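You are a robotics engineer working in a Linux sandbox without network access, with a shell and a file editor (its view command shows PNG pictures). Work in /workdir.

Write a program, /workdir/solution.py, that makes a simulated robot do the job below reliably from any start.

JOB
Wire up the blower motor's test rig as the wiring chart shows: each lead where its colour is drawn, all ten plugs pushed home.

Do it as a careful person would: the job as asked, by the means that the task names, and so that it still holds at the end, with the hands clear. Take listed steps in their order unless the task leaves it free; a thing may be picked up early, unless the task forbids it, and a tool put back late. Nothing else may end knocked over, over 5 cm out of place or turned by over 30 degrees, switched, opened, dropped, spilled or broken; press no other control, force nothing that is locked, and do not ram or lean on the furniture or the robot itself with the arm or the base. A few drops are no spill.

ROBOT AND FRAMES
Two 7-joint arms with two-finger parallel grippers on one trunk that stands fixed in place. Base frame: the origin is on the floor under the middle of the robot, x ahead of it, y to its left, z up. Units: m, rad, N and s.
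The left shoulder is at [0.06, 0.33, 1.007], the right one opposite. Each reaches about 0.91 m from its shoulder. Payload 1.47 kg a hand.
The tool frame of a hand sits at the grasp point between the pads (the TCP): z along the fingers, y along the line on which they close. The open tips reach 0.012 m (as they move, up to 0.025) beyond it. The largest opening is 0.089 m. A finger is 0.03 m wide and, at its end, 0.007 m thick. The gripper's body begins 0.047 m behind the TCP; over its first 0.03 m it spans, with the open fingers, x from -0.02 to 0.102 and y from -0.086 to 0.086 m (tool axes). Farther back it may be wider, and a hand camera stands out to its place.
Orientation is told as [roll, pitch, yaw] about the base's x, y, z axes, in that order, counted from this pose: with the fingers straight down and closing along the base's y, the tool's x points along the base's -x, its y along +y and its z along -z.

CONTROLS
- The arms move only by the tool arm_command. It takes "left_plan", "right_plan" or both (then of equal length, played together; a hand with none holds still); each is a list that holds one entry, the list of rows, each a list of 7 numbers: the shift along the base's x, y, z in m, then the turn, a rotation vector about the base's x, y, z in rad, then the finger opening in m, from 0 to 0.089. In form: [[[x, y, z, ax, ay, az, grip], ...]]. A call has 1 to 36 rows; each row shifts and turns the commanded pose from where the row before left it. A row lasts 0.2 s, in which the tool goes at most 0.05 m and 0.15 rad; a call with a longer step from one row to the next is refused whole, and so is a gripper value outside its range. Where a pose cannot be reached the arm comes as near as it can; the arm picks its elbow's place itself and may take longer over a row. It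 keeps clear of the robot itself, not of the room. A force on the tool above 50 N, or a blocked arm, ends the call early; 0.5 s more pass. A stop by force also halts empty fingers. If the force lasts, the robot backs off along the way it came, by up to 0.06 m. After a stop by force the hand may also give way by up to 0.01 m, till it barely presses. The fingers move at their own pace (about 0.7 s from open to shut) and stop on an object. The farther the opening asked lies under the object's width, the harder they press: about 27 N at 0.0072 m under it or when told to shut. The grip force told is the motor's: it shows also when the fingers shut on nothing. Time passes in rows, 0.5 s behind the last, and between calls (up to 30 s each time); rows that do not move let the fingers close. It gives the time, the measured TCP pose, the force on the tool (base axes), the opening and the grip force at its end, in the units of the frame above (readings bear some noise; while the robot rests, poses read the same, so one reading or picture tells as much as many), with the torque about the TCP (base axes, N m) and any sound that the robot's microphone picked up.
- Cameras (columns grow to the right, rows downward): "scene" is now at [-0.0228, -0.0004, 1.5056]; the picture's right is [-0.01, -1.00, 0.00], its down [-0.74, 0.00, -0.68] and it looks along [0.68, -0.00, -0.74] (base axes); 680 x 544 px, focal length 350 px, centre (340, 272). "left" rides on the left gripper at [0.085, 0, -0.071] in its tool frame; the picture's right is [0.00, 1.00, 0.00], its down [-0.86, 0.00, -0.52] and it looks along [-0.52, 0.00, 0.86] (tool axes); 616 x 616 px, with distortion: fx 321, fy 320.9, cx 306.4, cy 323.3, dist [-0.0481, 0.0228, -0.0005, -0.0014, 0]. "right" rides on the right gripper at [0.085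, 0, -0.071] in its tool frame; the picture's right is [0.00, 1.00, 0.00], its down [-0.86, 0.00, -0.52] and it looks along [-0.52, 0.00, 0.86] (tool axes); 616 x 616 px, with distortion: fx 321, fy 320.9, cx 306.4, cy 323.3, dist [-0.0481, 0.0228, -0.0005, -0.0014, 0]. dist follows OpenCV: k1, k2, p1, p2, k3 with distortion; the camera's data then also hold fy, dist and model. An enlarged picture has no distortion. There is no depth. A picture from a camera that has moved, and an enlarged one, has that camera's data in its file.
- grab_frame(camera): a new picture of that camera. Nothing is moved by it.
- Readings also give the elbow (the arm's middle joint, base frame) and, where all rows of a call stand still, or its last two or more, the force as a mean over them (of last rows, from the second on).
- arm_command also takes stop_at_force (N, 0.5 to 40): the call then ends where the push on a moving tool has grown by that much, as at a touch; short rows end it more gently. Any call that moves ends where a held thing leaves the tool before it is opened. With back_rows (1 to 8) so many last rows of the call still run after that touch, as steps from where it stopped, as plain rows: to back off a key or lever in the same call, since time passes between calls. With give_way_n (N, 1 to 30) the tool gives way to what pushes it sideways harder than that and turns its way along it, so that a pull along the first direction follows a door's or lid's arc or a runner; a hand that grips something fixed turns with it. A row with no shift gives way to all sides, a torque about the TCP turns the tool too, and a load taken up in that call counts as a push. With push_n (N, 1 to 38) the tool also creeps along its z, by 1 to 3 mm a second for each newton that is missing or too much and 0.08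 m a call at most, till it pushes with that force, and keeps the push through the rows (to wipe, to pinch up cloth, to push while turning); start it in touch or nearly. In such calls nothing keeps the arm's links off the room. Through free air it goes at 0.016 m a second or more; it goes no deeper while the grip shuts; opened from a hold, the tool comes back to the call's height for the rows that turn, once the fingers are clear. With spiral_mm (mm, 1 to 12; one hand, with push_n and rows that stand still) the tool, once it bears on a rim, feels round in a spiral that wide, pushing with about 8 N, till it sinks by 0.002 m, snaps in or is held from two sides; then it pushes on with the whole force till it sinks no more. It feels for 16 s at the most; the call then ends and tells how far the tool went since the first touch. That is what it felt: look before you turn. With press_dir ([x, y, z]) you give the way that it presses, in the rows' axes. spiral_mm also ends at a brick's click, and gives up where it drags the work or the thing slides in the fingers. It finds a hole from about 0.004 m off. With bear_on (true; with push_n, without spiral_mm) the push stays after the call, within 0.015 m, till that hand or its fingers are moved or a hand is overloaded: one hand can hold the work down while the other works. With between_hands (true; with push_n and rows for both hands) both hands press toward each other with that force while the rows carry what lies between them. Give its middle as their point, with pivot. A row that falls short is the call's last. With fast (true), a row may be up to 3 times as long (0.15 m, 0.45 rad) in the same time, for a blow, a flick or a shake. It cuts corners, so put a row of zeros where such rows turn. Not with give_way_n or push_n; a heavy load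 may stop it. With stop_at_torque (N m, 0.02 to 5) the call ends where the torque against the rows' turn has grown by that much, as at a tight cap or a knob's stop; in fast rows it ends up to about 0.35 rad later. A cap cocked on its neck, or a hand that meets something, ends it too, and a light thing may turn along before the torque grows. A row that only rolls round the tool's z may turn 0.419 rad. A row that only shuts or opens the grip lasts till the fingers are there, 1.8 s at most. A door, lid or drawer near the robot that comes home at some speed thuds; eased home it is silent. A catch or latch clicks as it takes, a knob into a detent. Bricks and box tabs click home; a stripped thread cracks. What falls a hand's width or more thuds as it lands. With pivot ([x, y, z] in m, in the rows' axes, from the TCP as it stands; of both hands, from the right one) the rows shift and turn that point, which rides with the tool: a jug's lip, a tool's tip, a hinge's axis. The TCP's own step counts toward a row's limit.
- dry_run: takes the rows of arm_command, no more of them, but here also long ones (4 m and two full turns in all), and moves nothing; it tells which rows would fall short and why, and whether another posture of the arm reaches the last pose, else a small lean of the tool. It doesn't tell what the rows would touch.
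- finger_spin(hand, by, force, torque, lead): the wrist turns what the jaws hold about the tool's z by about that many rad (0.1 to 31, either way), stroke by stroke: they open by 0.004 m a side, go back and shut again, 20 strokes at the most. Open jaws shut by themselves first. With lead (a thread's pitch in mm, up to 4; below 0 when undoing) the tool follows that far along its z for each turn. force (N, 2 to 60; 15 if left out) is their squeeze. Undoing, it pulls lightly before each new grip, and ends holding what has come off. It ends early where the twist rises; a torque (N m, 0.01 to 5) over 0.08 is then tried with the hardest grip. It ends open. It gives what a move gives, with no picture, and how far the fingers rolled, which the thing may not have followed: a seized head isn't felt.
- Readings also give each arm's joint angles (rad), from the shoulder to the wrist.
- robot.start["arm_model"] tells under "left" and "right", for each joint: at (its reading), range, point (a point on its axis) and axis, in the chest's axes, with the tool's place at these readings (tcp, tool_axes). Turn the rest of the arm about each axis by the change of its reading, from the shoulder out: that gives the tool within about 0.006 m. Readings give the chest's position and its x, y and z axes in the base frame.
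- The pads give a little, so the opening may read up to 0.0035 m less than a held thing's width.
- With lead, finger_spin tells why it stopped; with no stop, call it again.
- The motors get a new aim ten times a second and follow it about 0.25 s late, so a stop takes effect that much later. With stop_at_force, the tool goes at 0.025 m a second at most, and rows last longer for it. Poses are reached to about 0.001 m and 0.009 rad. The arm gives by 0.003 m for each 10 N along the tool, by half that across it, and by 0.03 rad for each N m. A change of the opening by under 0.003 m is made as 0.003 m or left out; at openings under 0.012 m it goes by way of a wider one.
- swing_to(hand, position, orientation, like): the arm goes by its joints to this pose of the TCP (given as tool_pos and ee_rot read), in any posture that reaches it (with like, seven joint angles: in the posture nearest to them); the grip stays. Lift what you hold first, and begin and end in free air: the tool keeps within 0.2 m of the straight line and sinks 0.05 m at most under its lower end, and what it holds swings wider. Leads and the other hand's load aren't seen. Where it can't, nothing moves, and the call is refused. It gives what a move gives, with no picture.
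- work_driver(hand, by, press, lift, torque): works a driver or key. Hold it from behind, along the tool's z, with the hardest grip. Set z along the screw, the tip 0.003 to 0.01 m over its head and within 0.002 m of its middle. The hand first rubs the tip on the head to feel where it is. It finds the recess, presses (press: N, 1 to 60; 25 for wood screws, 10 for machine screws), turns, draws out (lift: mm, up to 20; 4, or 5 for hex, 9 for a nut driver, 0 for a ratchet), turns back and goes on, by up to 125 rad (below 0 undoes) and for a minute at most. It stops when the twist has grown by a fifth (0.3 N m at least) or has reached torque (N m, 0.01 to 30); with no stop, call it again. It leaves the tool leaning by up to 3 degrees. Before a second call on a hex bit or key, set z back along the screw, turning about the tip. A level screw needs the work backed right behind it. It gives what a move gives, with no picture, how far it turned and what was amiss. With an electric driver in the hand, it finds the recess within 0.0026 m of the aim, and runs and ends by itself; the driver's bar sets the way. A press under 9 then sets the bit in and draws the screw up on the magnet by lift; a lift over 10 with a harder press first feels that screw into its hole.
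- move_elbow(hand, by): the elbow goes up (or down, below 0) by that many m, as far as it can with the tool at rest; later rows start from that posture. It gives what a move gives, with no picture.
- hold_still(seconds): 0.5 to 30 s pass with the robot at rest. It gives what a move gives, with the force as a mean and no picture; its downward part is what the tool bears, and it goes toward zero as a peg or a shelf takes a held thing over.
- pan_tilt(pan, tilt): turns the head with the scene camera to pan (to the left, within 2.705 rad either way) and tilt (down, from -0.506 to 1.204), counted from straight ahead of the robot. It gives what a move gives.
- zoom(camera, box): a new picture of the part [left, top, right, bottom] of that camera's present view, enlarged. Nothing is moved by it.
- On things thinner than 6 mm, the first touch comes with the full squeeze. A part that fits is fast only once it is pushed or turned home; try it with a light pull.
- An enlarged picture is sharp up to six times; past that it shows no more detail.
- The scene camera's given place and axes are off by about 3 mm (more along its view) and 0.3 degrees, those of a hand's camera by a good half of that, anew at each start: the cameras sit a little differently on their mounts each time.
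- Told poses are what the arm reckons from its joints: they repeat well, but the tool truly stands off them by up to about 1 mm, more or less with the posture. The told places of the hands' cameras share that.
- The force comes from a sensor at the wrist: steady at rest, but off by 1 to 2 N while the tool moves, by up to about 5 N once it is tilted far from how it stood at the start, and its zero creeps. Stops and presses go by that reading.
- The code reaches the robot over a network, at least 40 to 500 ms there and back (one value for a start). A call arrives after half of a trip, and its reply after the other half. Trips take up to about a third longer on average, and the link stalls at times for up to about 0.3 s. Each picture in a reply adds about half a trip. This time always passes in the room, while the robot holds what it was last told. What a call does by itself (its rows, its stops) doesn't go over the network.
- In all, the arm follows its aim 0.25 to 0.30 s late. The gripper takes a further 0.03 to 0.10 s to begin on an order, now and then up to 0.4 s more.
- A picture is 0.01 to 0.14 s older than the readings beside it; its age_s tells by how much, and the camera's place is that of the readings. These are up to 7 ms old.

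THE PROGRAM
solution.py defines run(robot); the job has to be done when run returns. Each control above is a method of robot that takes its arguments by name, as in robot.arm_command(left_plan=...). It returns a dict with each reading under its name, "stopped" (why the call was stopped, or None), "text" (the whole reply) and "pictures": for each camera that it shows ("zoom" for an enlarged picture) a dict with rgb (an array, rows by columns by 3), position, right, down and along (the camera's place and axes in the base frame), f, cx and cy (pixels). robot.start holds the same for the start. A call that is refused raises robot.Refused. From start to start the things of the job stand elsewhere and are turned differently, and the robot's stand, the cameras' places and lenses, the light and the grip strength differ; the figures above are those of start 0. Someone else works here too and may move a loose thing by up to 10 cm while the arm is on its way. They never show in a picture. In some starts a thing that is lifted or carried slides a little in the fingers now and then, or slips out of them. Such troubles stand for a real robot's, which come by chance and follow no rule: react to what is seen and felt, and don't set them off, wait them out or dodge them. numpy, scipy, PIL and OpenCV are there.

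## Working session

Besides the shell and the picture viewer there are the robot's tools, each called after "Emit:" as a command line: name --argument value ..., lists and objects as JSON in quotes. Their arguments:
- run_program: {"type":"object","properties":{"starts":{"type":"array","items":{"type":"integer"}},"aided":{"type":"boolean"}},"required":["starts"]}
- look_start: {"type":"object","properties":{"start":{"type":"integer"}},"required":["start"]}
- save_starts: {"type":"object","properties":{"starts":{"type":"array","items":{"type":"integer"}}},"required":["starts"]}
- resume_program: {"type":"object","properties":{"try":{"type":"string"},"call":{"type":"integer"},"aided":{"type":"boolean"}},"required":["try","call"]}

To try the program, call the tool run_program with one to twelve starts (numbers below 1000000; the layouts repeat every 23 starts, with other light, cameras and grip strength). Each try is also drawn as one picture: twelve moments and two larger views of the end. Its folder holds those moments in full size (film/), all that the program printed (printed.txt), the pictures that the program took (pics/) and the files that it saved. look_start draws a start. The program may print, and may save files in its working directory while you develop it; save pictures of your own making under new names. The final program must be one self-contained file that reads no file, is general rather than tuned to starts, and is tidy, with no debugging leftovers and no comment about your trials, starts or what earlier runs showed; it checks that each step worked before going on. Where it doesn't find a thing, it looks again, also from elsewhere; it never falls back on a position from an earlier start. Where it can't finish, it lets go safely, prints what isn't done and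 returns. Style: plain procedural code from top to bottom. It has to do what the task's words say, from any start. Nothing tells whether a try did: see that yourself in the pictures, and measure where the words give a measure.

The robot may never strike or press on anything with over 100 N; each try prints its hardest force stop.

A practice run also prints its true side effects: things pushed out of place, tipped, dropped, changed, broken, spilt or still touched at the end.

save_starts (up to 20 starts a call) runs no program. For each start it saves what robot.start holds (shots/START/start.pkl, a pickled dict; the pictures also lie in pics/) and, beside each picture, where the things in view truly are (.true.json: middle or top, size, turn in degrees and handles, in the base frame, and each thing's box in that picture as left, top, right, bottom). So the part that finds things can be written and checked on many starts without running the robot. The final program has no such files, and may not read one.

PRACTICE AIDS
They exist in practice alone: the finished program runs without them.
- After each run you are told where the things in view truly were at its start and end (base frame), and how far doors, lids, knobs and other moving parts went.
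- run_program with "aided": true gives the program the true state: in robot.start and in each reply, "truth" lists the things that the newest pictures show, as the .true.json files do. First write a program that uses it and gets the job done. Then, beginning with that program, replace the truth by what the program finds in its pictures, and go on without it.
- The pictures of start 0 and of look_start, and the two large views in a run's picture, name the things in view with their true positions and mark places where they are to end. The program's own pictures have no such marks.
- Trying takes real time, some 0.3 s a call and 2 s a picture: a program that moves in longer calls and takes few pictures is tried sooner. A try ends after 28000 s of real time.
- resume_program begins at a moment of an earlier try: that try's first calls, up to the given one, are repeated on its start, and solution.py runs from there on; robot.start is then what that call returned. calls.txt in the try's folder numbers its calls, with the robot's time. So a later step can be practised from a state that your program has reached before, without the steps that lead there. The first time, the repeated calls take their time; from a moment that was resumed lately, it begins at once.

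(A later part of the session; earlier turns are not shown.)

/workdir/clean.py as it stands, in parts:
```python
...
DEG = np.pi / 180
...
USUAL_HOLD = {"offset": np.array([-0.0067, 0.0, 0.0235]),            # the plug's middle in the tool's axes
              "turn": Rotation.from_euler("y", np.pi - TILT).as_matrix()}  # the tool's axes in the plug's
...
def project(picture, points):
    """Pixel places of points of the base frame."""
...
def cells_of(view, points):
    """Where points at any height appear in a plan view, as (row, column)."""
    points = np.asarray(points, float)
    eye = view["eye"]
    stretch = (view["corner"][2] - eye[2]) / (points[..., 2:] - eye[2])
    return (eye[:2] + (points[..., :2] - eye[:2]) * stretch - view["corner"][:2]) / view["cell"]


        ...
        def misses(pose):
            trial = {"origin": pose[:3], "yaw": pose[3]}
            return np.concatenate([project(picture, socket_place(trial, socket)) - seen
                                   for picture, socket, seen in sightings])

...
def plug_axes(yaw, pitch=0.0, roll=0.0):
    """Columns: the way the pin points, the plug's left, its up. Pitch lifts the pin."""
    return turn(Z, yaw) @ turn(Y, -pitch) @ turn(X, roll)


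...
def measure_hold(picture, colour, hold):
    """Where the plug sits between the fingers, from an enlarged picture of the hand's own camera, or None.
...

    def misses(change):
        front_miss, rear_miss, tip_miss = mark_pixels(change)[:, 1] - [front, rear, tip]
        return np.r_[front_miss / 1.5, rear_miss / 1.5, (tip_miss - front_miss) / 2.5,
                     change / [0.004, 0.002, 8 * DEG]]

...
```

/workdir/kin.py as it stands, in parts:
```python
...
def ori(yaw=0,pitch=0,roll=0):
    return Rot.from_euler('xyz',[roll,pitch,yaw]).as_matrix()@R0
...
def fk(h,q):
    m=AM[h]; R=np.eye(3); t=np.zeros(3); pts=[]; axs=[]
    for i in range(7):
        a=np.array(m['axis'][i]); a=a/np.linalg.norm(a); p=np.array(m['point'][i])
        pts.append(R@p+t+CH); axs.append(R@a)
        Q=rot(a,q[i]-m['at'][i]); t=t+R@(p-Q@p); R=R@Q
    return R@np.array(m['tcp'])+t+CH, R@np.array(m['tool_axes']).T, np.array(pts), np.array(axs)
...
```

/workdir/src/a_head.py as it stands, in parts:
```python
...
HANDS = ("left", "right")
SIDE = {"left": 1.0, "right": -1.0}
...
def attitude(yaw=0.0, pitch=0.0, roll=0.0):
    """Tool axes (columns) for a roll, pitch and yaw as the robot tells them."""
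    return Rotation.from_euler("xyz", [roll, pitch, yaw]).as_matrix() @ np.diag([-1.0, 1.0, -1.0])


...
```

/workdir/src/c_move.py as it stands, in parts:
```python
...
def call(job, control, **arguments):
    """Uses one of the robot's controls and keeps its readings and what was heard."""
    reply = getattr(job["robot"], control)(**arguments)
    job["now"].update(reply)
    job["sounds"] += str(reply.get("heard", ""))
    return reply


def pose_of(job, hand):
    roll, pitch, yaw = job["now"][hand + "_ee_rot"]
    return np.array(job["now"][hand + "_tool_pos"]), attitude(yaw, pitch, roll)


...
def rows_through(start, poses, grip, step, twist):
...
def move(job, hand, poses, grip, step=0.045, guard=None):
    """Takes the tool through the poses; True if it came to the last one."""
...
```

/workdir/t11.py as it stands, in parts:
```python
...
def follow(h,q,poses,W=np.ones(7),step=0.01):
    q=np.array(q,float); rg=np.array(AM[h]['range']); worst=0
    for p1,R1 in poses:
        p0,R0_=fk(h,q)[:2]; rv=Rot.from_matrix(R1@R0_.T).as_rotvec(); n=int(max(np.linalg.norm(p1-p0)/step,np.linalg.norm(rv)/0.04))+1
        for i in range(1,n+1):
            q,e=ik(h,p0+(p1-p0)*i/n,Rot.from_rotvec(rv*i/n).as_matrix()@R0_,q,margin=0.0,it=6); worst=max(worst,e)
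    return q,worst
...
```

```bash
cd /workdir && grep -n -A14 "hold .*->" runs/012_start22/log.txt | cut -c1-170 | sed 's/the force on the tool changed.*None/FORCE/' | head -75
```

```text
16:[  73.2 c49] hold [-5.4 -0.  24.3] pitch 0.4 -> None  true off [-8.8 -1.3 28.8] pitch 0
17:[  93.0 c51] hold [-5.4 -0.  24.3] pitch 0.2 -> [-10.9  -0.2  31. ] pitch 2.4  true off [-9.4 -1.4 27.8] pitch 0
18-[ 101.3 c55]       f [-2.3 -0.2  0.2] F [-0.6  0.  -0.1] T [-0.01, -0.08, 0.0] true x650.5 p-2 off[-9.5 -1.1 27.8]
19-[ 102.6 c56]       f [ 0.8 -0.   0.7] F [-0.1  0.2 -0.3] T [-0.05, -0.03, 0.01] true x653.5 p-2 off[-9.3 -0.3 28.3]
20-[ 103.8 c57]       f [2.6 0.1 1. ] F [-0.3  0.2 -0.2] T [-0.04, -0.05, -0.01] true x654.5 p-2 off[-8.5 -1.4 27.9]
21-[ 105.1 c58]       f [ 5.7 -0.   0.5] F [-0.2  0.1 -0.1] T [-0.03, -0.03, -0.01] true x657.5 p-3 off[-8.5 -0.3 27.4]
22-[ 106.3 c59]       f [5.7 0.1 0.3] F [-4.6 -0.2  0.6] T [-0.03, 0.02, -0.02] true x657.5 p-3 off[-8.5 -0.5 27.5]
23-[ 107.6 c60]       f [5.7 0.1 0.2] F [-11.7  -0.9   3.3] T [-0.07, 0.1, -0.07] true x657.5 p-3 off[-8.4 -0.5 27.7]
24-[ 108.8 c61]       f [ 5.6 -0.  -0.2] F [-15.8  -1.5   4.3] T [-0.07, 0.16, -0.09] true x657.5 p-3 off[-8.5 -0.4 27.4]
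25-[ 110.1 c62]       f [ 5.4  0.1 -0.2] F [-16.8  -1.3   2.9] T [-0.07, 0.23, -0.09] true x657.5 p-3 off[-8.6 -0.5 27.6]
26-[ 110.1 c62] feed missed
27-[ 110.1 c62] EVENT missed
28-[ 111.6 c63]    move short right at [ 639.5 -187.5  798.5] aim [ 631.6 -187.2  796.1] [-2.567, -0.593, 2.777, 1.808, 0.269, 0.677, -3.065]
29:[ 116.5 c65] hold [-10.9  -0.2  31. ] pitch 0.1 -> [-12.9   0.3  33.2] pitch 2.7  true off [-8.8 -1.  27.7] pitch -1
30-[ 124.0 c69]       f [-1.9 -0.6 -1. ] F [-0.6  0.1 -0.7] T [-0.03, -0.11, 0.0] true x648.5 p-4 off[-9.3 -0.4 27.6]
31-[ 125.3 c70]       f [ 0.7 -0.6 -0.9] F [-0.4  0.1 -0.4] T [-0.03, -0.08, -0.01] true x650.5 p-4 off[-8.6 -0.4 27.6]
32-[ 126.5 c71]       f [ 2.8 -0.6 -0.8] F [-0.3  0.  -0.5] T [-0.01, -0.05, -0.01] true x652.5 p-4 off[-8.5 -0.4 27.7]
33-[ 127.8 c72]       f [ 5.5 -0.5 -0.9] F [-0.1  0.2 -0.4] T [-0.03, -0.03, -0.01] true x655.5 p-4 off[-8.8 -0.5 27.6]
34-[ 129.1 c73]       f [ 8.  -0.2 -0.1] F [-1.3  0.5 -0.6] T [-0.03, -0.06, 0.0] true x657.5 p-4 off[-8.4 -0.8 27.4]
35-[ 130.3 c74]       f [ 8.  -0.1 -0.3] F [-8.5 -0.3  2.3] T [-0.06, 0.02, -0.04] true x657.5 p-4 off[-8.3 -0.9 27.4]
36-[ 131.6 c75]       f [ 7.9 -0.1 -0.9] F [-13.4  -0.4   4.2] T [-0.07, 0.06, -0.05] true x658.5 p-4 off[-9.2 -0.9 28.2]
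37-[ 132.8 c76]       f [ 8.  -0.1 -1. ] F [-14.8  -1.1   3.8] T [-0.07, 0.15, -0.07] true x658.5 p-4 off[-9.2 -0.9 28. ]
38-[ 134.1 c77]       f [ 7.9 -0.2 -1. ] F [-13.4  -0.3   2.2] T [-0.03, 0.19, -0.03] true x658.5 p-4 off[-9.3 -0.8 28.1]
39-[ 135.4 c78]       f [ 7.9 -0.3 -1.1] F [-16.5  -0.3   2.9] T [-0.06, 0.24, -0.03] true x658.5 p-4 off[-9.3 -0.6 28.2]
40-[ 136.6 c79]       f [ 8.2 -0.6 -1.9] F [-22.4  -0.9   4.6] T [-0.08, 0.28, -0.06] true x658.5 p-4 off[-8.9 -0.4 27.6]
41-[ 137.9 c80]       f [ 8.3 -0.6 -2. ] F [-22.   -0.9   2.8] T [-0.05, 0.33, -0.04] true x658.5 p-3 off[-8.9 -0.4 27.4]
42-[ 139.1 c81]       f [ 9.2 -0.9 -2.3] F [-23.   -0.4   2. ] T [-0.05, 0.46, -0.03] true x657.5 p-3 off[-7.  -0.1 27.7]
43-[ 140.4 c82]       f [10.6 -1.1 -2.7] F [-26.6  -0.9   3.4] T [-0.05, 0.5, -0.05] true x657.5 p-3 off[-5.6 -0.1 27.3]
--
65:[ 179.4 c112] hold [-6.  -0.  21.6] pitch -0.4 -> [-10.   -0.8  24.5] pitch 3.2  true off [-10.4  -0.3  23.2] pitch 1
66:[ 184.0 c114] hold [-10.   -0.8  24.5] pitch 0.2 -> [-11.2  -0.5  25.8] pitch 0.7  true off [-10.4   0.   24.1] pitch -2
67-[ 192.3 c118]       f [-2.   0.1 -0. ] F [-0.6  0.1 -0.3] T [-0.03, -0.09, -0.01] true x651.5 p-2 off[-10.3   0.   23.6]
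68-[ 193.6 c119]       f [ 0.2  0.2 -0.1] F [-0.5  0.4 -0.3] T [-0.07, -0.09, -0.01] true x653.5 p-2 off[-10.1  -0.1  23.5]
69-[ 194.8 c120]       f [ 3.3  0.3 -0. ] F [-0.6  0.2 -0.4] T [-0.04, -0.09, -0.01] true x656.5 p-2 off[-10.   -0.2  23.6]
70-[ 196.1 c121]       f [ 5.6 -0.5 -0. ] F [-0.7  0.5 -1. ] T [-0.04, -0.05, 0.0] true x658.5 p-2 off[-9.7 -0.4 23.5]
71-[ 197.3 c122]       f [ 7.8  0.  -1. ] F [-1.1  1.  -1.7] T [-0.06, 0.01, 0.02] true x660.5 p-3 off[-9.5  0.2 23.5]
72-[ 198.6 c123]       f [ 9.5  0.1 -0.8] F [-4.3  0.4 -1.4] T [-0.05, 0.05, -0.01] true x662.5 p-3 off[-9.8  0.1 23.8]
73-[ 199.8 c124]       f [11.   0.2 -1. ] F [-8.  -0.1  0.9] T [-0.09, -0.01, -0.03] true x664.5 p-3 off[-10.3  -0.   23.7]
74-[ 201.1 c125]       f [13.1  0.2 -1.3] F [-7.2  0.  -0.6] T [-0.08, 0.04, -0.02] true x666.5 p-3 off[-10.2  -0.   23.4]
75-[ 202.4 c126]       f [13.5  0.3 -1.2] F [-13.   -0.6   2.1] T [-0.1, 0.06, -0.05] true x666.5 p-3 off[-9.9 -0.1 23.6]
76-[ 203.6 c127]       f [13.6  0.2 -1.1] F [-18.   -0.5   3.9] T [-0.09, 0.07, -0.06] true x666.5 p-3 off[-9.7 -0.  23.8]
77-[ 204.9 c128]       f [14.3 -0.  -0.8] F [-15.1   0.1   1.5] T [-0.06, 0.12, -0.05] true x667.5 p-3 off[-10.    0.2  23.8]
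78-[ 206.1 c129]       f [14.6  0.  -0.9] F [-21.6  -0.5   4.4] T [-0.11, 0.12, -0.08] true x668.5 p-3 off[-10.7   0.1  23.9]
79-[ 207.4 c130]       f [15.4  0.1 -1.1] F [-19.5  -0.3   2.1] T [-0.09, 0.14, -0.06] true x668.5 p-2 off[-9.9  0.1 23.5]
80-[ 208.7 c131]       f [17.7 -0.1 -1.1] F [-18.7  -0.2   1. ] T [-0.07, 0.24, 0.0] true x670.5 p-2 off[-9.6  0.1 24.1]
--
134:[ 327.9 c230] hold [-6.  -0.  23.2] pitch -0.2 -> [-9.3 -1.8 26.6] pitch 0.2  true off [-6.3 -0.7 24. ] pitch -2
135:[ 330.8 c232] hold [-9.3 -1.8 26.6] pitch 0.2 -> [-10.8  -1.8  27.8] pitch 1.3  true off [-5.9 -0.2 23. ] pitch -2
136-[ 338.3 c236]       f [-1.2  0.9 -0.4] F [-0.8 -0.4  0.1] T [0.05, -0.1, -0.02] true x651.5 p-3 off[-6.1 -0.1 23.1]
137-[ 339.6 c237]       f [ 1.   0.7 -0.2] F [-0.6 -0.2  0. ] T [0.02, -0.08, -0.02] true x654.5 p-3 off[-6.8  0.1 23.5]
138-[ 340.8 c238]       f [ 3.8  1.  -0.7] F [-0.8 -0.2  0. ] T [0.02, -0.1, -0.02] true x657.5 p-3 off[-7.  -0.2 24.1]
139-[ 342.1 c239]       f [ 5.8  0.8 -1.2] F [-1.7 -0.1 -0.5] T [0.02, -0.03, -0.01] true x658.5 p-3 off[-6.   0.  23.5]
140-[ 343.4 c240]       f [ 8.4  1.  -2.2] F [-1.6 -0.3 -2. ] T [0.02, 0.05, -0.03] true x661.5 p-3 off[-6.4 -0.2 23.8]
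141-[ 344.6 c241]       f [ 9.4  1.  -2.1] F [-5.3  0.8 -0.3] T [0.04, 0.1, 0.01] true x662.5 p-4 off[-6.3 -0.1 24. ]
142-[ 345.9 c242]       f [10.5  1.1 -2.2] F [-8.7  1.5  0.3] T [0.07, 0.09, 0.03] true x663.5 p-4 off[-6.3 -0.2 23.2]
143-[ 347.1 c243]       f [11.6  1.  -2.3] F [-14.5   3.8   3. ] T [0.15, 0.13, 0.09] true x664.5 p-4 off[-6.1 -0.  24.2]
144-[ 348.4 c244]       f [11.6  1.  -2.3] F [-13.1   2.3   1.3] T [0.09, 0.11, 0.05] true x664.5 p-4 off[-6.  -0.1 24.2]
145-[ 349.6 c245]       f [11.7  1.  -2.3] F [-20.    4.5   4. ] T [0.14, 0.13, 0.11] true x664.5 p-5 off[-6.1 -0.1 23.2]
146-[ 350.9 c246]       f [11.8  1.  -2.3] F [-19.3   3.4   3.4] T [0.12, 0.15, 0.09] true x664.5 p-5 off[-6.  -0.1 23.2]
147-[ 352.2 c247]       f [11.9  0.9 -2.4] F [-17.6   1.7   1.5] T [0.09, 0.17, 0.04] true x664.5 p-5 off[-5.9 -0.1 23.1]
148-[ 353.4 c248]       f [12.1  1.  -2.5] F [-24.4   3.6   3.8] T [0.16, 0.27, 0.13] true x665.5 p-4 off[-6.7 -0.3 23.2]
149-[ 354.7 c249]       f [12.2  1.3 -2.4] F [-23.5   3.5   2.3] T [0.12, 0.31, 0.07] true x665.5 p-4 off[-6.5 -0.3 23.2]
--
342:[ 681.5 c540] hold [-6.3 -0.  23.3] pitch 0.2 -> [-8.4 -0.8 25.9] pitch 2.0  true off [-5.8 -0.3 23.7] pitch 0
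343:[ 686.8 c542] hold [-8.4 -0.8 25.9] pitch 0.1 -> [-9.9 -1.  27.4] pitch 1.5  true off [-5.6  0.  24.1] pitch -1
344-[ 713.8 c546]       f [-1.5 -0.4 -0.3] F [-0.6 -0.3  0. ] T [0.06, -0.08, -0.02] true x652.5 p-3 off[-6.3 -0.  24.2]
345-[ 715.1 c547]       f [ 1.  -0.4 -0.1] F [-0.7 -0.4  0. ] T [0.07, -0.1, -0.02] true x654.5 p-3 off[-5.8 -0.  24.3]
346-[ 716.3 c548]       f [ 3.3 -0.4 -0.2] F [-0.5 -0.6  0.1] T [0.1, -0.07, -0.01] true x656.5 p-3 off[-5.6 -0.  23.2]
347-[ 717.6 c549]       f [ 4.4 -1.1 -0.8] F [-5.2  0.6  0.7] T [0.05, -0.01, 0.01] true x657.5 p-3 off[-5.5  0.7 23.6]
348-[ 718.8 c550]       f [ 4.5 -1.3 -1. ] F [-9.3  1.2  2.4] T [0.08, 0.04, 0.04] true x657.5 p-3 off[-5.4  0.9 23.4]
349-[ 720.1 c551]       f [ 4.4 -1.4 -1.3] F [-13.2   2.8   3.1] T [0.11, 0.13, 0.1] true x657.5 p-3 off[-5.5 -0.  23.3]
350-[ 721.4 c552]       f [ 4.4 -1.5 -1.2] F [-14.2   2.1   2.1] T [0.09, 0.16, 0.07] true x657.5 p-3 off[-5.4 -0.  23.5]
351-[ 722.6 c553]       f [ 4.5 -1.5 -1.3] F [-18.7   3.6   3.7] T [0.1, 0.23, 0.12] true x657.5 p-3 off[-5.4 -0.  23.6]
352-[ 722.6 c553] feed missed
353-[ 722.6 c553] EVENT missed
```

```bash
cd /workdir && cat > t14.py <<'E'
exec(open('clean.py').read())
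import pickle,glob,sys
F=sorted(glob.glob(sys.argv[1]))
ims=[]
for f in F[::int(sys.argv[2])][:10]:
    d=pickle.load(open(f,'rb')); p=d['picture']; t=d['true']
    if t is None: continue
    im=p['rgb'][...,::-1].copy(); im=np.clip(255*(im/255.)**0.6,0,255).astype(np.uint8)
    R=plug_axes(t[1],t[2])
    for m,c in (([0.015,0,0.006],(0,255,0)),([-0.015,0,0.006],(255,255,0)),([-0.015,0,-0.006],(0,255,255)),([0.032,0,0],(0,0,255))):
        u,v=project(p,t[0]+R@m); cv2.line(im,(int(u)-90,int(v)),(int(u)-50,int(v)),c,2)
    ims.append(im[60:580,190:430])
cv2.imwrite('v/a.png',np.vstack([np.hstack(ims[:5]),np.hstack(ims[5:10])]))
print(len(F))
E
python3 t14.py 'runs/012_*/hold_*.pkl' 3
```

```text
Traceback (most recent call last):
  File "/workdir/t14.py", line 13, in <module>
    cv2.imwrite('v/a.png',np.vstack([np.hstack(ims[:5]),np.hstack(ims[5:10])]))
                          ~~~~~~~~~^^^^^^^^^^^^^^^^^^^^^^^^^^^^^^^^^^^^^^^^^^^
ValueError: all the input array dimensions except for the concatenation axis must match exactly, but along dimension 1, the array at index 0 has size 1200 and the array at index 1 has size 960
```

View /workdir/v/a.png

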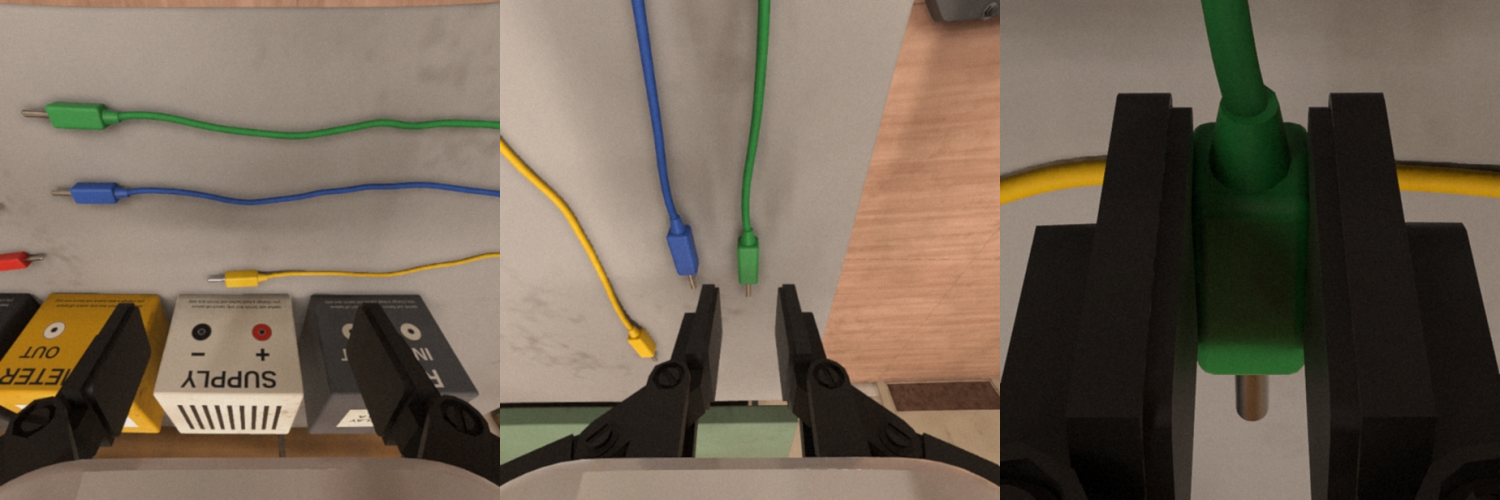

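```bash
cd /workdir && sed -i 's/^cv2.imwrite.*/ims+=[ims[0]*0]*10; cv2.imwrite("v\/a.png",np.vstack([np.hstack(ims[:5]),np.hstack(ims[5:10])]))/' t14.py && python3 t14.py 'runs/012_*/hold_*.pkl' 3
```

```text
27
```

View /workdir/v/a.png

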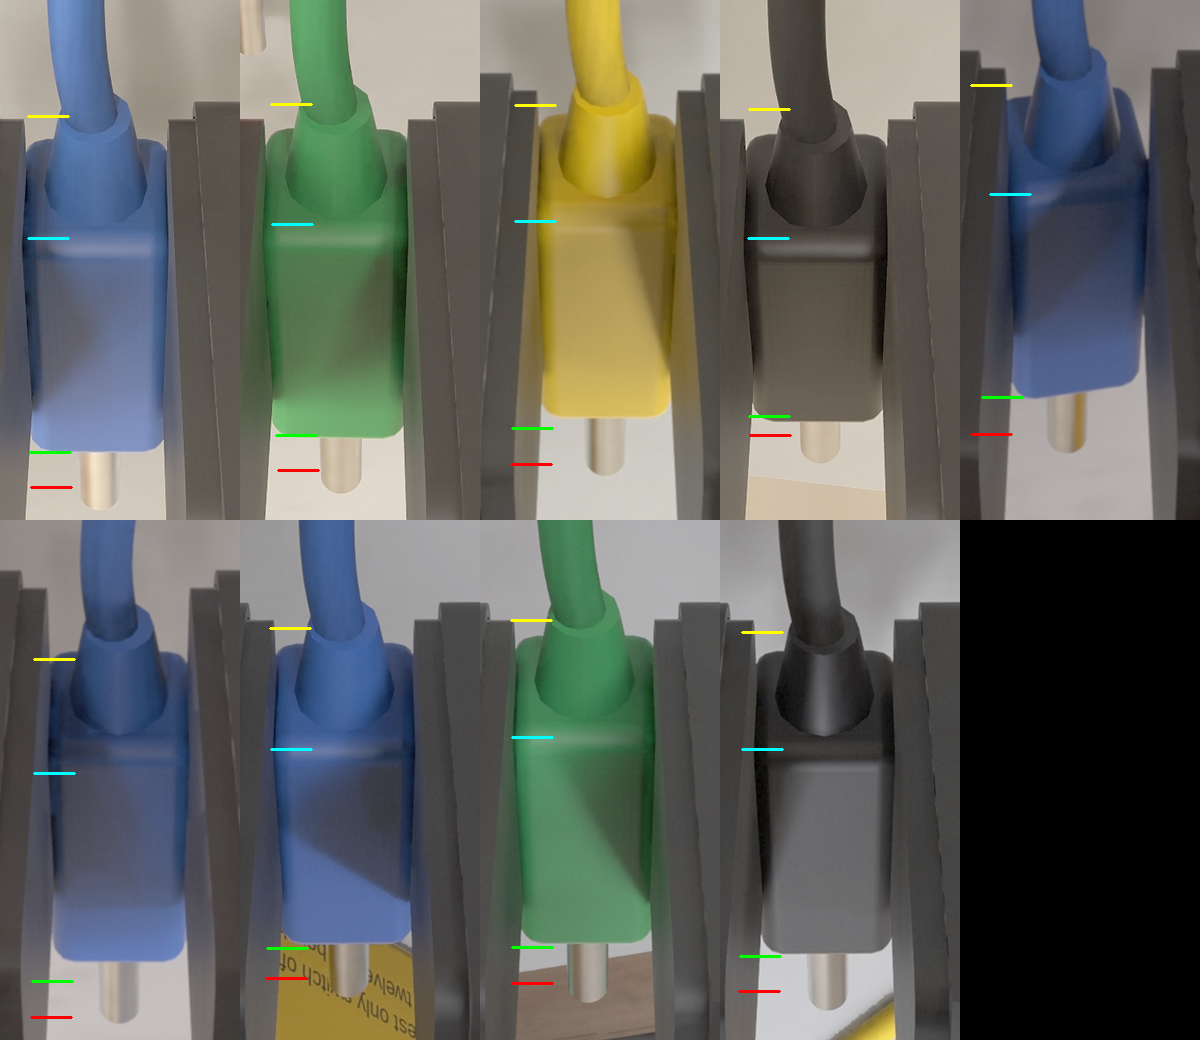

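```bash
cd /workdir && cat > t15.py <<'E'
src=open('clean.py').read().replace("    def misses(change):\n        front_miss","    ROWS[:]=[front,rear,tip,column]\n    def misses(change):\n        front_miss")
ROWS=[]
exec(src)
import pickle,glob,sys
np.set_printoptions(precision=1,suppress=True,linewidth=200)
D=[]
for f in sorted(sum([glob.glob(a) for a in sys.argv[1:]],[])):
    d=pickle.load(open(f,'rb')); p=d['picture']; t=d['true']
    if t is None: continue
    tcp,ax=p['tool']; R=plug_axes(t[1],t[2]); off=ax.T@(t[0]-tcp)
    if np.linalg.norm(off)>0.05: continue
    ROWS[:]=[]; m=measure_hold(p,d['colour'],USUAL_HOLD)
    if not ROWS: print(f[5:],d['colour'],'none'); continue
    D.append((f,d['colour'],p,t[0],R,np.array(ROWS[:3]),off,m,t))
def res(v,d):
    marks=np.array([[v[0],0,5.6],[v[1],0,-5.3],[32,0,v[2]]])*1e-3
    return project(d[2],d[3]+marks@d[4].T)[:,1]-d[5]
def allres(v):
    r=np.array([res(v,d) for d in D]); return np.r_[r[:,0]/8,(r[:,1]-r[:,0])/2,(r[:,2]-r[:,0])/2]
v=least_squares(allres,[14.4,-14.6,1.2],loss='soft_l1').x; print('marks',np.round(v,2).tolist())
for d in D:
    r=res(v,d); m=d[7]
    print(d[0][5:],d[1][:4],f'{r[0]:5.1f} {r[1]-r[0]:5.1f} {r[2]-r[0]:5.1f}',m and f"err {(m['offset']-d[6])*1e3} {np.arcsin((d[2]['tool'][1]@m['turn'].T)[2,0])/DEG-d[8][2]/DEG:.1f}")
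E
python3 t15.py 'runs/012_*/hold_*.pkl'
```

```text
012_start22/hold_0556.pkl green none
012_start22/hold_0879.pkl black none
marks [16.69, -12.5, 2.9]
012_start0/hold_0049.pkl blue   6.5  -2.6   3.4 err [-3.6 -1.5  2.5] 1.6
012_start0/hold_0051.pkl blue  10.1  -2.1   5.0 err [-2.8 -2.4  2.1] 1.1
012_start0/hold_0579.pkl gree  -3.2   0.4   4.2 err [-4.2 -2.4  2.4] 2.1
012_start0/hold_0581.pkl gree   4.9  -4.0   2.9 err [-3.9 -2.4  2.6] 1.5
012_start0/hold_0731.pkl yell   0.6   2.0  -5.8 err [-5.4 -2.2  4. ] 4.7
012_start0/hold_0733.pkl yell  -0.3   2.6   5.5 err [-2.5 -1.3  0.9] 1.4
012_start0/hold_0776.pkl yell  17.1   1.0   1.8 err [-1.8  0.2  2.2] 1.5
012_start0/hold_0778.pkl yell  15.4   3.2   1.7 err [-1.4  0.5  1.7] 1.6
012_start0/hold_0863.pkl blac   8.1  -0.8   4.6 err [-2.1 -2.4  1.5] 0.8
012_start0/hold_0865.pkl blac   0.2   0.0   4.5 err [-2.8 -2.   1.4] 1.3
012_start0/hold_0926.pkl blac -33.4 171.8 -66.7 err [3.3 8.7 2.1] 2.2
012_start0/hold_0928.pkl blac -31.5 164.9 -61.9 err [3.7 9.3 1.4] 1.7
012_start22/hold_0049.pkl blue  15.5  -2.3  -5.9 None
012_start22/hold_0051.pkl blue  26.6   0.4  -5.2 err [-1.4  1.2  3.1] 2.3
012_start22/hold_0065.pkl blue  23.2  -1.9  -4.2 err [-2.   1.3  3.1] 2.1
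012_start22/hold_0112.pkl blue  25.4   7.8  -2.4 err [-0.  -0.4  1.8] 2.5
012_start22/hold_0114.pkl blue  17.9   7.5  -0.8 err [-0.1 -0.5  1. ] 2.1
012_start22/hold_0230.pkl blue   9.4   0.7   0.1 err [-3.1 -1.1  2.7] 2.3
012_start22/hold_0232.pkl blue  11.2  -1.3  -0.7 err [-4.  -1.5  3.7] 2.6
012_start22/hold_0540.pkl gree   9.7   1.3   0.8 err [-2.7 -0.4  2.2] 2.1
012_start22/hold_0542.pkl gree   6.0  -1.8   0.8 err [-3.6 -1.   2.5] 2.0
012_start22/hold_0616.pkl gree 160.4 -147.3 -108.6 None
012_start22/hold_0618.pkl gree -79.5 355.7 -182.3 err [16.7 -2.6 -2.3] 0.3
012_start22/hold_0881.pkl blac  12.7   0.4   0.5 err [-2.6 -0.7  2.5] 2.0
012_start22/hold_0895.pkl blac   8.7   0.1   0.6 err [-2.8 -1.   2.2] 1.9
```

```bash
cd /workdir && grep -h -B7 "take False" runs/012_start*/log.txt | grep -v "^\[.*== find\|^      \|EVENT" | cut -c1-200 | sed 's/: the force on the tool changed.*None//' | head -48; sed -n 8,16p runs/012_start22/log.txt | cut -c1-200
```

```text
[ 157.3 c110] seating_grip 7 right [639.5 -16.5 748. ] rpy [  0.  -10.   35.3] open 26 floor 1 depth 1.4
[ 164.9 c116] refined blue [646.9  -9.4 728.5] yaw 44 pitch 0 seen 1.00 bare 0.01 cov 0.00 ERR [ 0.1 -2.7  1.1] 1 3
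[ 164.9 c116] seating_grip 7 None
[ 164.9 c117] shifting_grip  right [642.9  -7.4 754.3] rpy [-10.    0.   24.4] open 31 floor 6 depth -1.0
[ 164.9 c118] shift to [571.6  -7.4 755.3]
[ 175.9 c124] take False gap 0.0308 0.0
--
[ 219.4 c156] seating_grip 9 right [ 597.8 -268.2  748. ] rpy [  0.  -10.  -35.6] open 21 floor 1 depth 1.4
[ 226.1 c162] refined blue [ 604.7 -274.   726.8] yaw -38 pitch 0 seen 0.99 bare 0.01 cov 0.00 ERR [-1.6 -2.2  0.5] 0 2
[ 226.1 c162] seating_grip 9 None
[ 226.1 c163] shifting_grip  right [ 613.9 -275.2  753.5] rpy [-10.   0. -38.] open 21 floor 6 depth -2.1
[ 226.1 c164] shift to [ 554.9 -440.2  754.5]
[ 238.3 c170] take False gap 0.0208 0.0
--
[ 276.6 c195] seating_grip 7 left [ 546.9 -140.   748.2] rpy [  0.  -10.   77.1] open 21 floor 1 depth 1.2
[ 286.3 c201] refined blue [ 549.1 -126.1  726.6] yaw 79 pitch 0 seen 0.99 bare 0.01 cov 0.00 ERR [-0.3  0.2  0.6] -0 0
[ 286.3 c201] seating_grip 7 None
[ 286.3 c201] shifting_grip  None
[ 290.0 c203] shifting_grip True left [ 519.3 -212.8  745.7] rpy [ 0.   0.  60.9] open 21 floor 1 depth 1.7
[ 298.0 c210] shifting_grip True left [ 515.7 -218.9  745.7] rpy [ 0.   0.  63.4] open 21 floor 1 depth 1.8
[ 298.0 c211] shift to [ 516.5 -109.1  746.7]
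[ 308.5 c217] take False gap 0.0208 0.1
--
[ 586.2 c482] shifting_grip  left [640.2 -49.9 750.3] rpy [ 19.    0.  -64.1] open 21 floor 1 depth -0.8
[ 594.5 c488] refined green [650.7 -48.  726.6] yaw -67 pitch 0 seen 1.00 bare 0.00 cov 0.00 ERR [1.  0.2 0.6] -0 0
[ 594.5 c488] seating_grip 8 None
[ 594.5 c488] shifting_grip  None
[ 599.0 c491] shifting_grip True right [629.2  -8.5 747.7] rpy [  8.   0. -69.] open 21 floor 1 depth -0.5
[ 605.8 c498] shifting_grip True right [625.    5.5 747.7] rpy [  8.    0.  -79.7] open 21 floor 1 depth -0.6
[ 605.8 c499] shift to [581.6 -24.5 748.7]
[ 616.0 c505] take False gap 0.0204 0.0
--
[ 618.8 c510] shifting_grip  left [637.2 -50.3 750.3] rpy [ 19.    0.  -65.5] open 21 floor 1 depth -0.8
[ 628.1 c516] refined green [648.  -48.6 726.6] yaw -69 pitch 0 seen 1.00 bare 0.00 cov 0.00 ERR [1.  0.5 0.6] 0 0
[ 628.1 c516] seating_grip 8 None
[ 628.1 c516] shifting_grip  None
[ 633.3 c519] shifting_grip True right [627.3  -8.3 747.7] rpy [  8.    0.  -71.2] open 21 floor 1 depth -0.5
[ 640.2 c526] shifting_grip True right [621.8  20.6 747.7] rpy [  8.    0.  -84.4] open 21 floor 1 depth -0.6
[ 640.2 c527] shift to [581.3  -9.4 748.7]
[ 650.5 c533] take False gap 0.0208 0.0
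--
[ 761.0 c608] seating_grip 5 left [603.   35.5 748.2] rpy [  0.  -10.   84.9] open 21 floor 1 depth 1.2
[ 769.8 c614] refined green [603.7  49.2 727.4] yaw 86 pitch 0 seen 0.97 bare 0.00 cov 0.00 ERR [-0.6 -1.3  1.4] 1 0
[ 769.8 c614] seating_grip 5 None
[ 769.8 c614] shifting_grip  None
[ 773.3 c616] shifting_grip True left [583.8 -53.8 745.7] rpy [ 0.   0.  76.2] open 21 floor 1 depth 1.7
[ 780.7 c623] shifting_grip True left [583.  -58.1 745.7] rpy [ 0.   0.  77.2] open 21 floor 1 depth 1.8
[ 780.7 c624] shift to [498.8 -64.2 746.7]
[  54.4 c35] == find blue 2 
      blue [531.9 520.4 726.2] yaw 97 pitch 0 ERR [-7.1 -5.1  0.2] -0 0 
      blue [576.1 174.9 726.2] yaw -78 pitch 0 ERR [-4.9 -3.5  0.2] 5 0
[  54.4 c35] seating_grip 9 None
[  54.4 c36] shifting_grip  right [577.7 167.1 747.2] rpy [  0.    0.  -77.9] open 21 floor 1 depth 4.0
[  63.0 c42] refined blue [579.7 181.4 728.9] yaw -83 pitch 0 seen 1.00 bare 0.00 cov 0.00 ERR [-1.3  2.9  2.9] 0 0
[  63.0 c43] seating_grip 9 right [574.2 189.9 751.4] rpy [  8.1  -9.9 -64.2] open 31 floor 1 depth 1.2
[  71.7 c47] take True gap 0.0124 27.4
[  73.2 c49] hold [-5.4 -0.  24.3] pitch 0.4 -> None  true off [-8.8 -1.3 28.8] pitch 0
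```

```bash
cd /workdir && sed -i 's/    D.append((f/    if abs(project(p,t[0]+R@[0.015,0,0.006])[1]-ROWS[0])>35 or abs(ROWS[0]-ROWS[1]-305)>40: continue\n    D.append((f/' t15.py && python3 t15.py 'runs/012_*/hold_*.pkl' | head -4 && cat > tv.py <<'E'
exec(open('clean.py').read())
import pickle,sys
PAL=np.array([(0,0,255),(0,220,255),(0,170,0),(255,80,0),(0,0,0),(200,200,200),(110,110,110)],np.uint8)
rows=[]
for f in sys.argv[1:]:
    d=pickle.load(open(f,'rb')); ims=[]
    g=d['grip']; p,R=g['pose']; h=g['opening']/2+0.008
    for v in d['views']:
        im=PAL[v['labels']].copy()
        for z in (0.025,0.0):
            c=cells_of(v,p+np.array([[-0.015,-h,z],[0.015,-h,z],[0.015,h,z],[-0.015,h,z]])@R.T)
            cv2.polylines(im,[np.int32(c[:,::-1])],True,(255,0,255) if z else (255,255,255),1)
        ims.append(im[130:430,130:430][::-1,::-1])
    rows.append(np.hstack(ims))
if len(rows)%2: rows.append(rows[0]*0)
cv2.imwrite('v/a.png',np.vstack([np.hstack(rows[i:i+2]) for i in range(0,len(rows),2)]))
E
python3 tv.py runs/012_start0/views_{0067,0162,0201,0488,0614}.pkl runs/012_start22/views_0042.pkl
```

```text
012_start22/hold_0556.pkl green none
012_start22/hold_0879.pkl black none
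marks [15.54, -13.34, 2.15]
012_start0/hold_0049.pkl blue  -0.4  -2.7   3.0 err [-3.6 -1.5  2.5] 1.6
```

View /workdir/v/a.png

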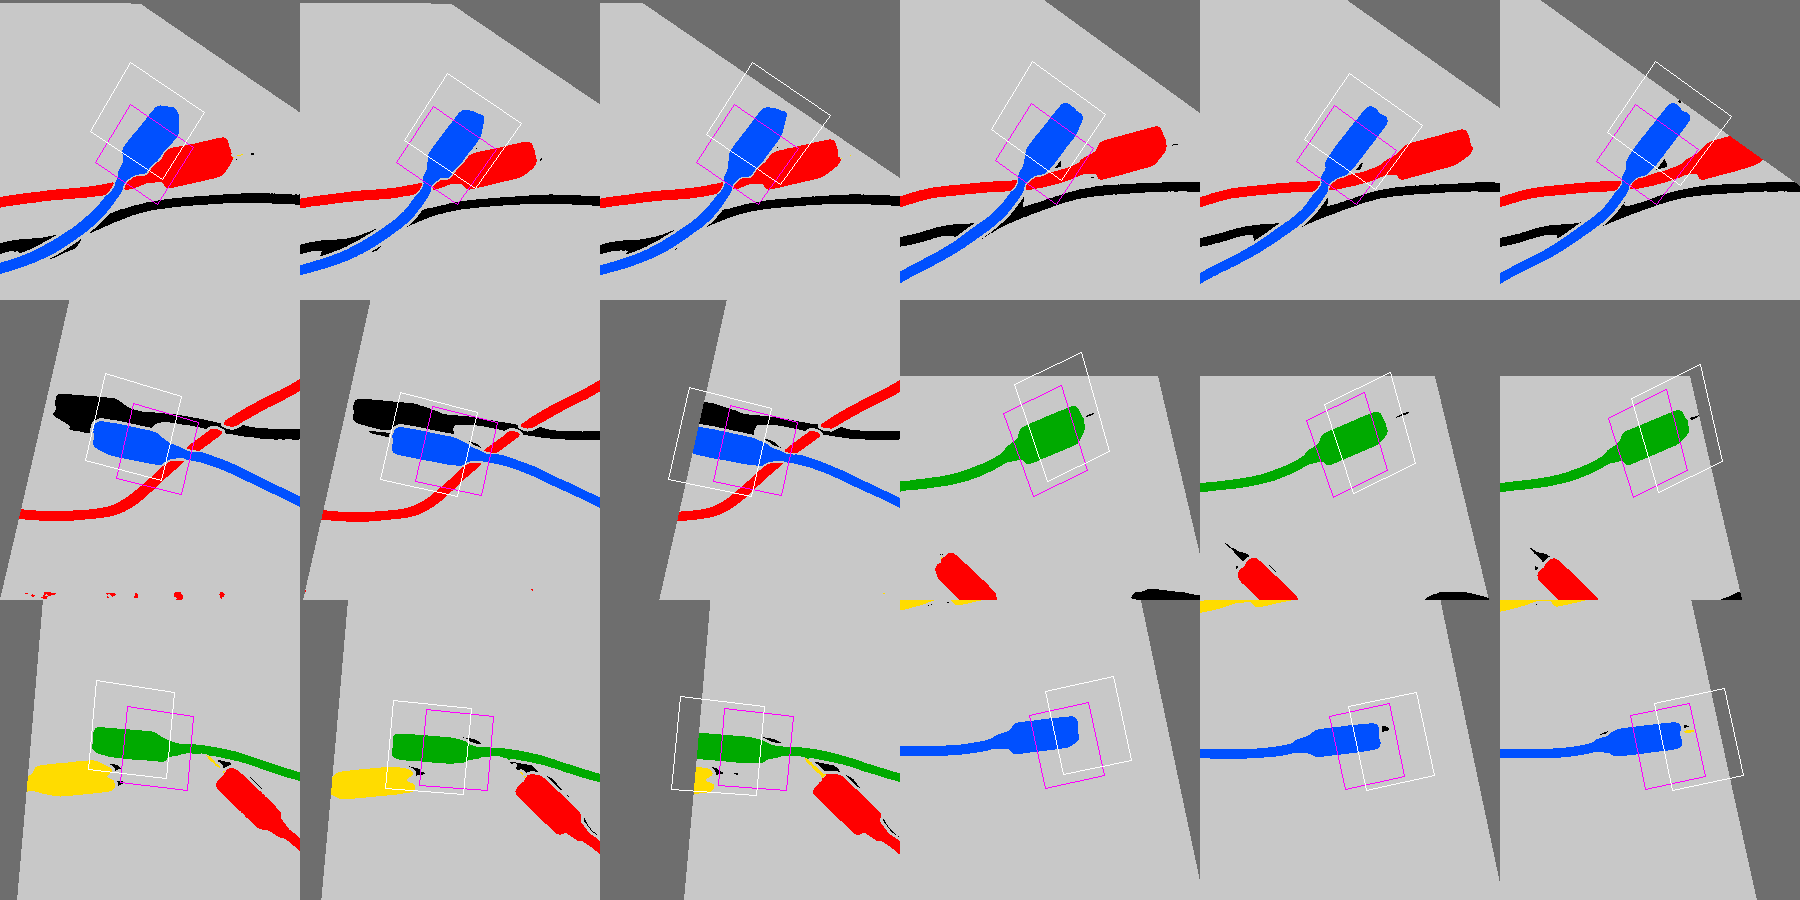

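```bash
cd /workdir && cat > t16.py <<'E'
from t11 import *
d=np.radians
def post(p,R,q0,ez):
    def f(q):
        pp,RR,pts,_=fk('left',q); return np.r_[pp-p,0.3*Rot.from_matrix(R@RR.T).as_rotvec(),0.3*(pts[3][2]-ez)]
    s=least_squares(f,q0); return s.x,s.cost
for ez in (1.16,1.10):
    P=(np.array([0.50,0.36,0.98]),ori(-1.0))
    q0,c=post(*P,[ 1.012,0.859,-0.928,1.892,1.122,0.898,1.396],ez); print(ez,q0,fk('left',q0)[2][3])
    for (x,y,yaw,sy) in ((0.6,0.19,-70,0.27),(0.6,0.25,-100,0.137),(0.6,0.0,-70,0.07),(0.6,0.0,-90,0.0),(0.6,-0.1,-70,-0.05),(0.6,0.05,-100,-0.06),(0.6,0.55,-90,0.4),(0.6,0.25,-150,0.1)):
        R=ori(d(yaw),d(-10)); g=np.array([x,y,0.748])
        q1,e1=follow('left',q0,[(g-0.1*R[:,2],R),(g,R)])
        q2,e2=follow('left',q1,[(g+[0,0,0.06],R),(np.array([0.61,y,0.81]),ori(d(np.clip(yaw,-75,75)),d(-10))),(np.array([0.67,sy,0.79]),ori(0,d(-10),d(-10*(sy<-0.1))))])
        print('  ',x,y,yaw,sy,f'{e1*1e3:.0f} {e2*1e3:.0f}',q1,fk('left',q1)[2][3],'|',fk('left',q2)[2][3],q2)
E
python3 t16.py
cat > src/x_post.py <<'E'

def run(robot):
    job={"robot":robot,"now":dict(robot.start),"sounds":""}
    def show(t,h,r=None):
        n=job['now']; print(t,n['clock'],n[h+'_tool_pos'],n[h+'_ee_rot'],n[h+'_joint angles'],n[h+'_elbow'],r)
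    def swing(h,p,yaw,like):
        try: r=call(job,'swing_to',hand=h,position=[p[0],SIDE[h]*p[1],p[2]],orientation=[0,0,SIDE[h]*yaw],like=like); show('swing',h,r['stopped'])
        except robot.Refused as e: print('refused',e)
    OUT=([0.34,0.58,0.98],0.6,[-2.15,1.38,2.12,2.22,-1.07,1.87,-2.35])
    IN=([0.50,0.36,0.98],-1.0,[0.96,0.94,-1.35,2.07,1.03,1.34,1.3])
    for h in HANDS: swing(h,*OUT)
    look=call(job,'grab_frame',camera='scene')
    for h in HANDS:
        s=SIDE[h]
        swing(h,*IN)
        for (x,y,yaw,sy) in ((0.6,0.19,-70,0.27),(0.6,0.25,-100,0.137),(0.6,0.0,-70,0.07),(0.6,0.0,-90,0.0),(0.6,-0.1,-70,-0.05),(0.6,0.05,-100,-0.06),(0.6,0.55,-90,0.4),(0.6,0.25,-150,0.1)):
            R=attitude(s*yaw*DEG,-10*DEG); g=np.array([x,s*y,0.748])
            poses=[(g-0.1*R[:,2],R),(g,R),(g+[0,0,0.06],R),(np.array([0.61,s*y,0.81]),attitude(s*np.clip(yaw,-75,75)*DEG,-10*DEG)),(np.array([0.67,s*sy,0.79]),attitude(0,-10*DEG))]
            if h=='left': print(x,y,yaw,sy,robot.dry_run(**{h+'_plan':[rows_through(pose_of(job,h),poses,0.03,4,4)]})['text'][:150])
        R=attitude(-s*70*DEG,-10*DEG)
        show('go',h,move(job,h,[(np.array([0.6,s*0.05,0.85]),R),(np.array([0.6,s*0.05,0.82]),attitude(0,-10*DEG))],0.03))
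        show('back',h,move(job,h,[(np.array([0.5,s*0.36,0.98]),attitude(-s*1.0))],0.03))
        swing(h,*OUT)
E
cat src/a_head.py src/b_see.py src/c_move.py src/x_post.py > solution.py
```

```text
1.16 [ 1.32  1.08 -1.93  2.03  0.98  1.64  1.32] [0.17 0.1  1.16]
   0.6 0.19 -70 0.27 0 0 [ 1.24  1.29 -1.34  1.86  1.53  1.32  1.32] [0.2  0.08 1.08] | [0.24 0.1  1.06] [ 1.09  1.37 -1.45  1.7   1.49  1.28  2.53]
   0.6 0.25 -100 0.137 0 0 [ 1.06  1.19 -1.27  1.81  1.37  1.33  0.73] [0.24 0.11 1.1 ] | [0.21 0.08 1.06] [ 1.21  1.36 -1.41  1.57  1.42  1.25  2.81]
   0.6 0.0 -70 0.07 0 0 [ 1.38  1.41 -1.36  1.56  1.58  1.34  1.74] [0.16 0.05 1.04] | [0.2  0.07 1.03] [ 1.24  1.46 -1.49  1.43  1.48  1.33  2.96]
   0.6 0.0 -90 0.0 0 15 [ 1.32  1.36 -1.32  1.5   1.51  1.36  1.4 ] [0.18 0.06 1.06] | [0.2  0.07 1.03] [ 1.26  1.47 -1.47  1.3   1.48  1.32  3.05]
   0.6 -0.1 -70 -0.05 0 73 [ 1.33  1.47 -1.38  1.25  1.58  1.34  2.  ] [0.18 0.06 1.03] | [0.18 0.06 1.03] [ 1.32  1.45 -1.45  1.21  1.48  1.29  3.05]
   0.6 0.05 -100 -0.06 0 91 [ 1.28  1.31 -1.29  1.58  1.46  1.37  1.13] [0.19 0.07 1.07] | [0.18 0.06 1.05] [ 1.32  1.4  -1.35  1.21  1.39  1.23  3.05]
   0.6 0.55 -90 0.4 0 0 [ 0.37  1.19 -1.17  1.57  1.25  1.35  0.49] [0.34 0.28 1.1 ] | [0.29 0.16 1.09] [ 0.83  1.24 -1.34  1.7   1.4   1.19  2.31]
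   0.6 0.25 -150 0.1 0 0 [ 0.97  1.13 -1.16  1.68  1.14  1.33 -0.  ] [0.25 0.13 1.11] | [0.21 0.08 1.06] [ 1.23  1.35 -1.38  1.5   1.38  1.23  2.9 ]
1.1 [ 1.2   1.33 -2.02  2.01  1.14  1.85  1.22] [0.2  0.09 1.1 ]
   0.6 0.19 -70 0.27 0 0 [ 1.28  1.54 -1.52  1.87  1.72  1.55  1.33] [0.19 0.06 1.01] | [0.24 0.09 1.01] [ 1.09  1.55 -1.6   1.7   1.65  1.45  2.53]
   0.6 0.25 -100 0.137 0 0 [ 1.11  1.45 -1.47  1.81  1.59  1.57  0.71] [0.23 0.09 1.04] | [0.21 0.07 1.02] [ 1.23  1.53 -1.56  1.56  1.58  1.4   2.8 ]
   0.6 0.0 -70 0.07 0 0 [ 1.4   1.61 -1.56  1.56  1.78  1.53  1.76] [0.16 0.05 0.99] | [0.2  0.07 1.  ] [ 1.24  1.61 -1.65  1.43  1.65  1.47  2.96]
   0.6 0.0 -90 0.0 0 15 [ 1.35  1.57 -1.53  1.5   1.74  1.56  1.41] [0.17 0.06 1.01] | [0.2  0.07 1.03] [ 1.26  1.47 -1.47  1.3   1.48  1.32  3.05]
   0.6 -0.1 -70 -0.05 0 74 [ 1.35  1.63 -1.6   1.25  1.8   1.5   2.01] [0.18 0.06 0.99] | [0.18 0.06 1.03] [ 1.32  1.45 -1.45  1.21  1.47  1.29  3.05]
   0.6 0.05 -100 -0.06 0 90 [ 1.32  1.53 -1.51  1.58  1.69  1.58  1.13] [0.18 0.06 1.02] | [0.18 0.06 1.05] [ 1.32  1.4  -1.35  1.21  1.38  1.23  3.05]
   0.6 0.55 -90 0.4 0 0 [ 0.43  1.39 -1.38  1.56  1.46  1.55  0.46] [0.35 0.26 1.05] | [0.29 0.14 1.05] [ 0.86  1.42 -1.49  1.7   1.56  1.36  2.3 ]
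   0.6 0.25 -150 0.1 0 0 [ 1.05  1.39 -1.41  1.66  1.39  1.57 -0.06] [0.25 0.11 1.05] | [0.2  0.07 1.03] [ 1.24  1.5  -1.53  1.5   1.54  1.37  2.88]
```

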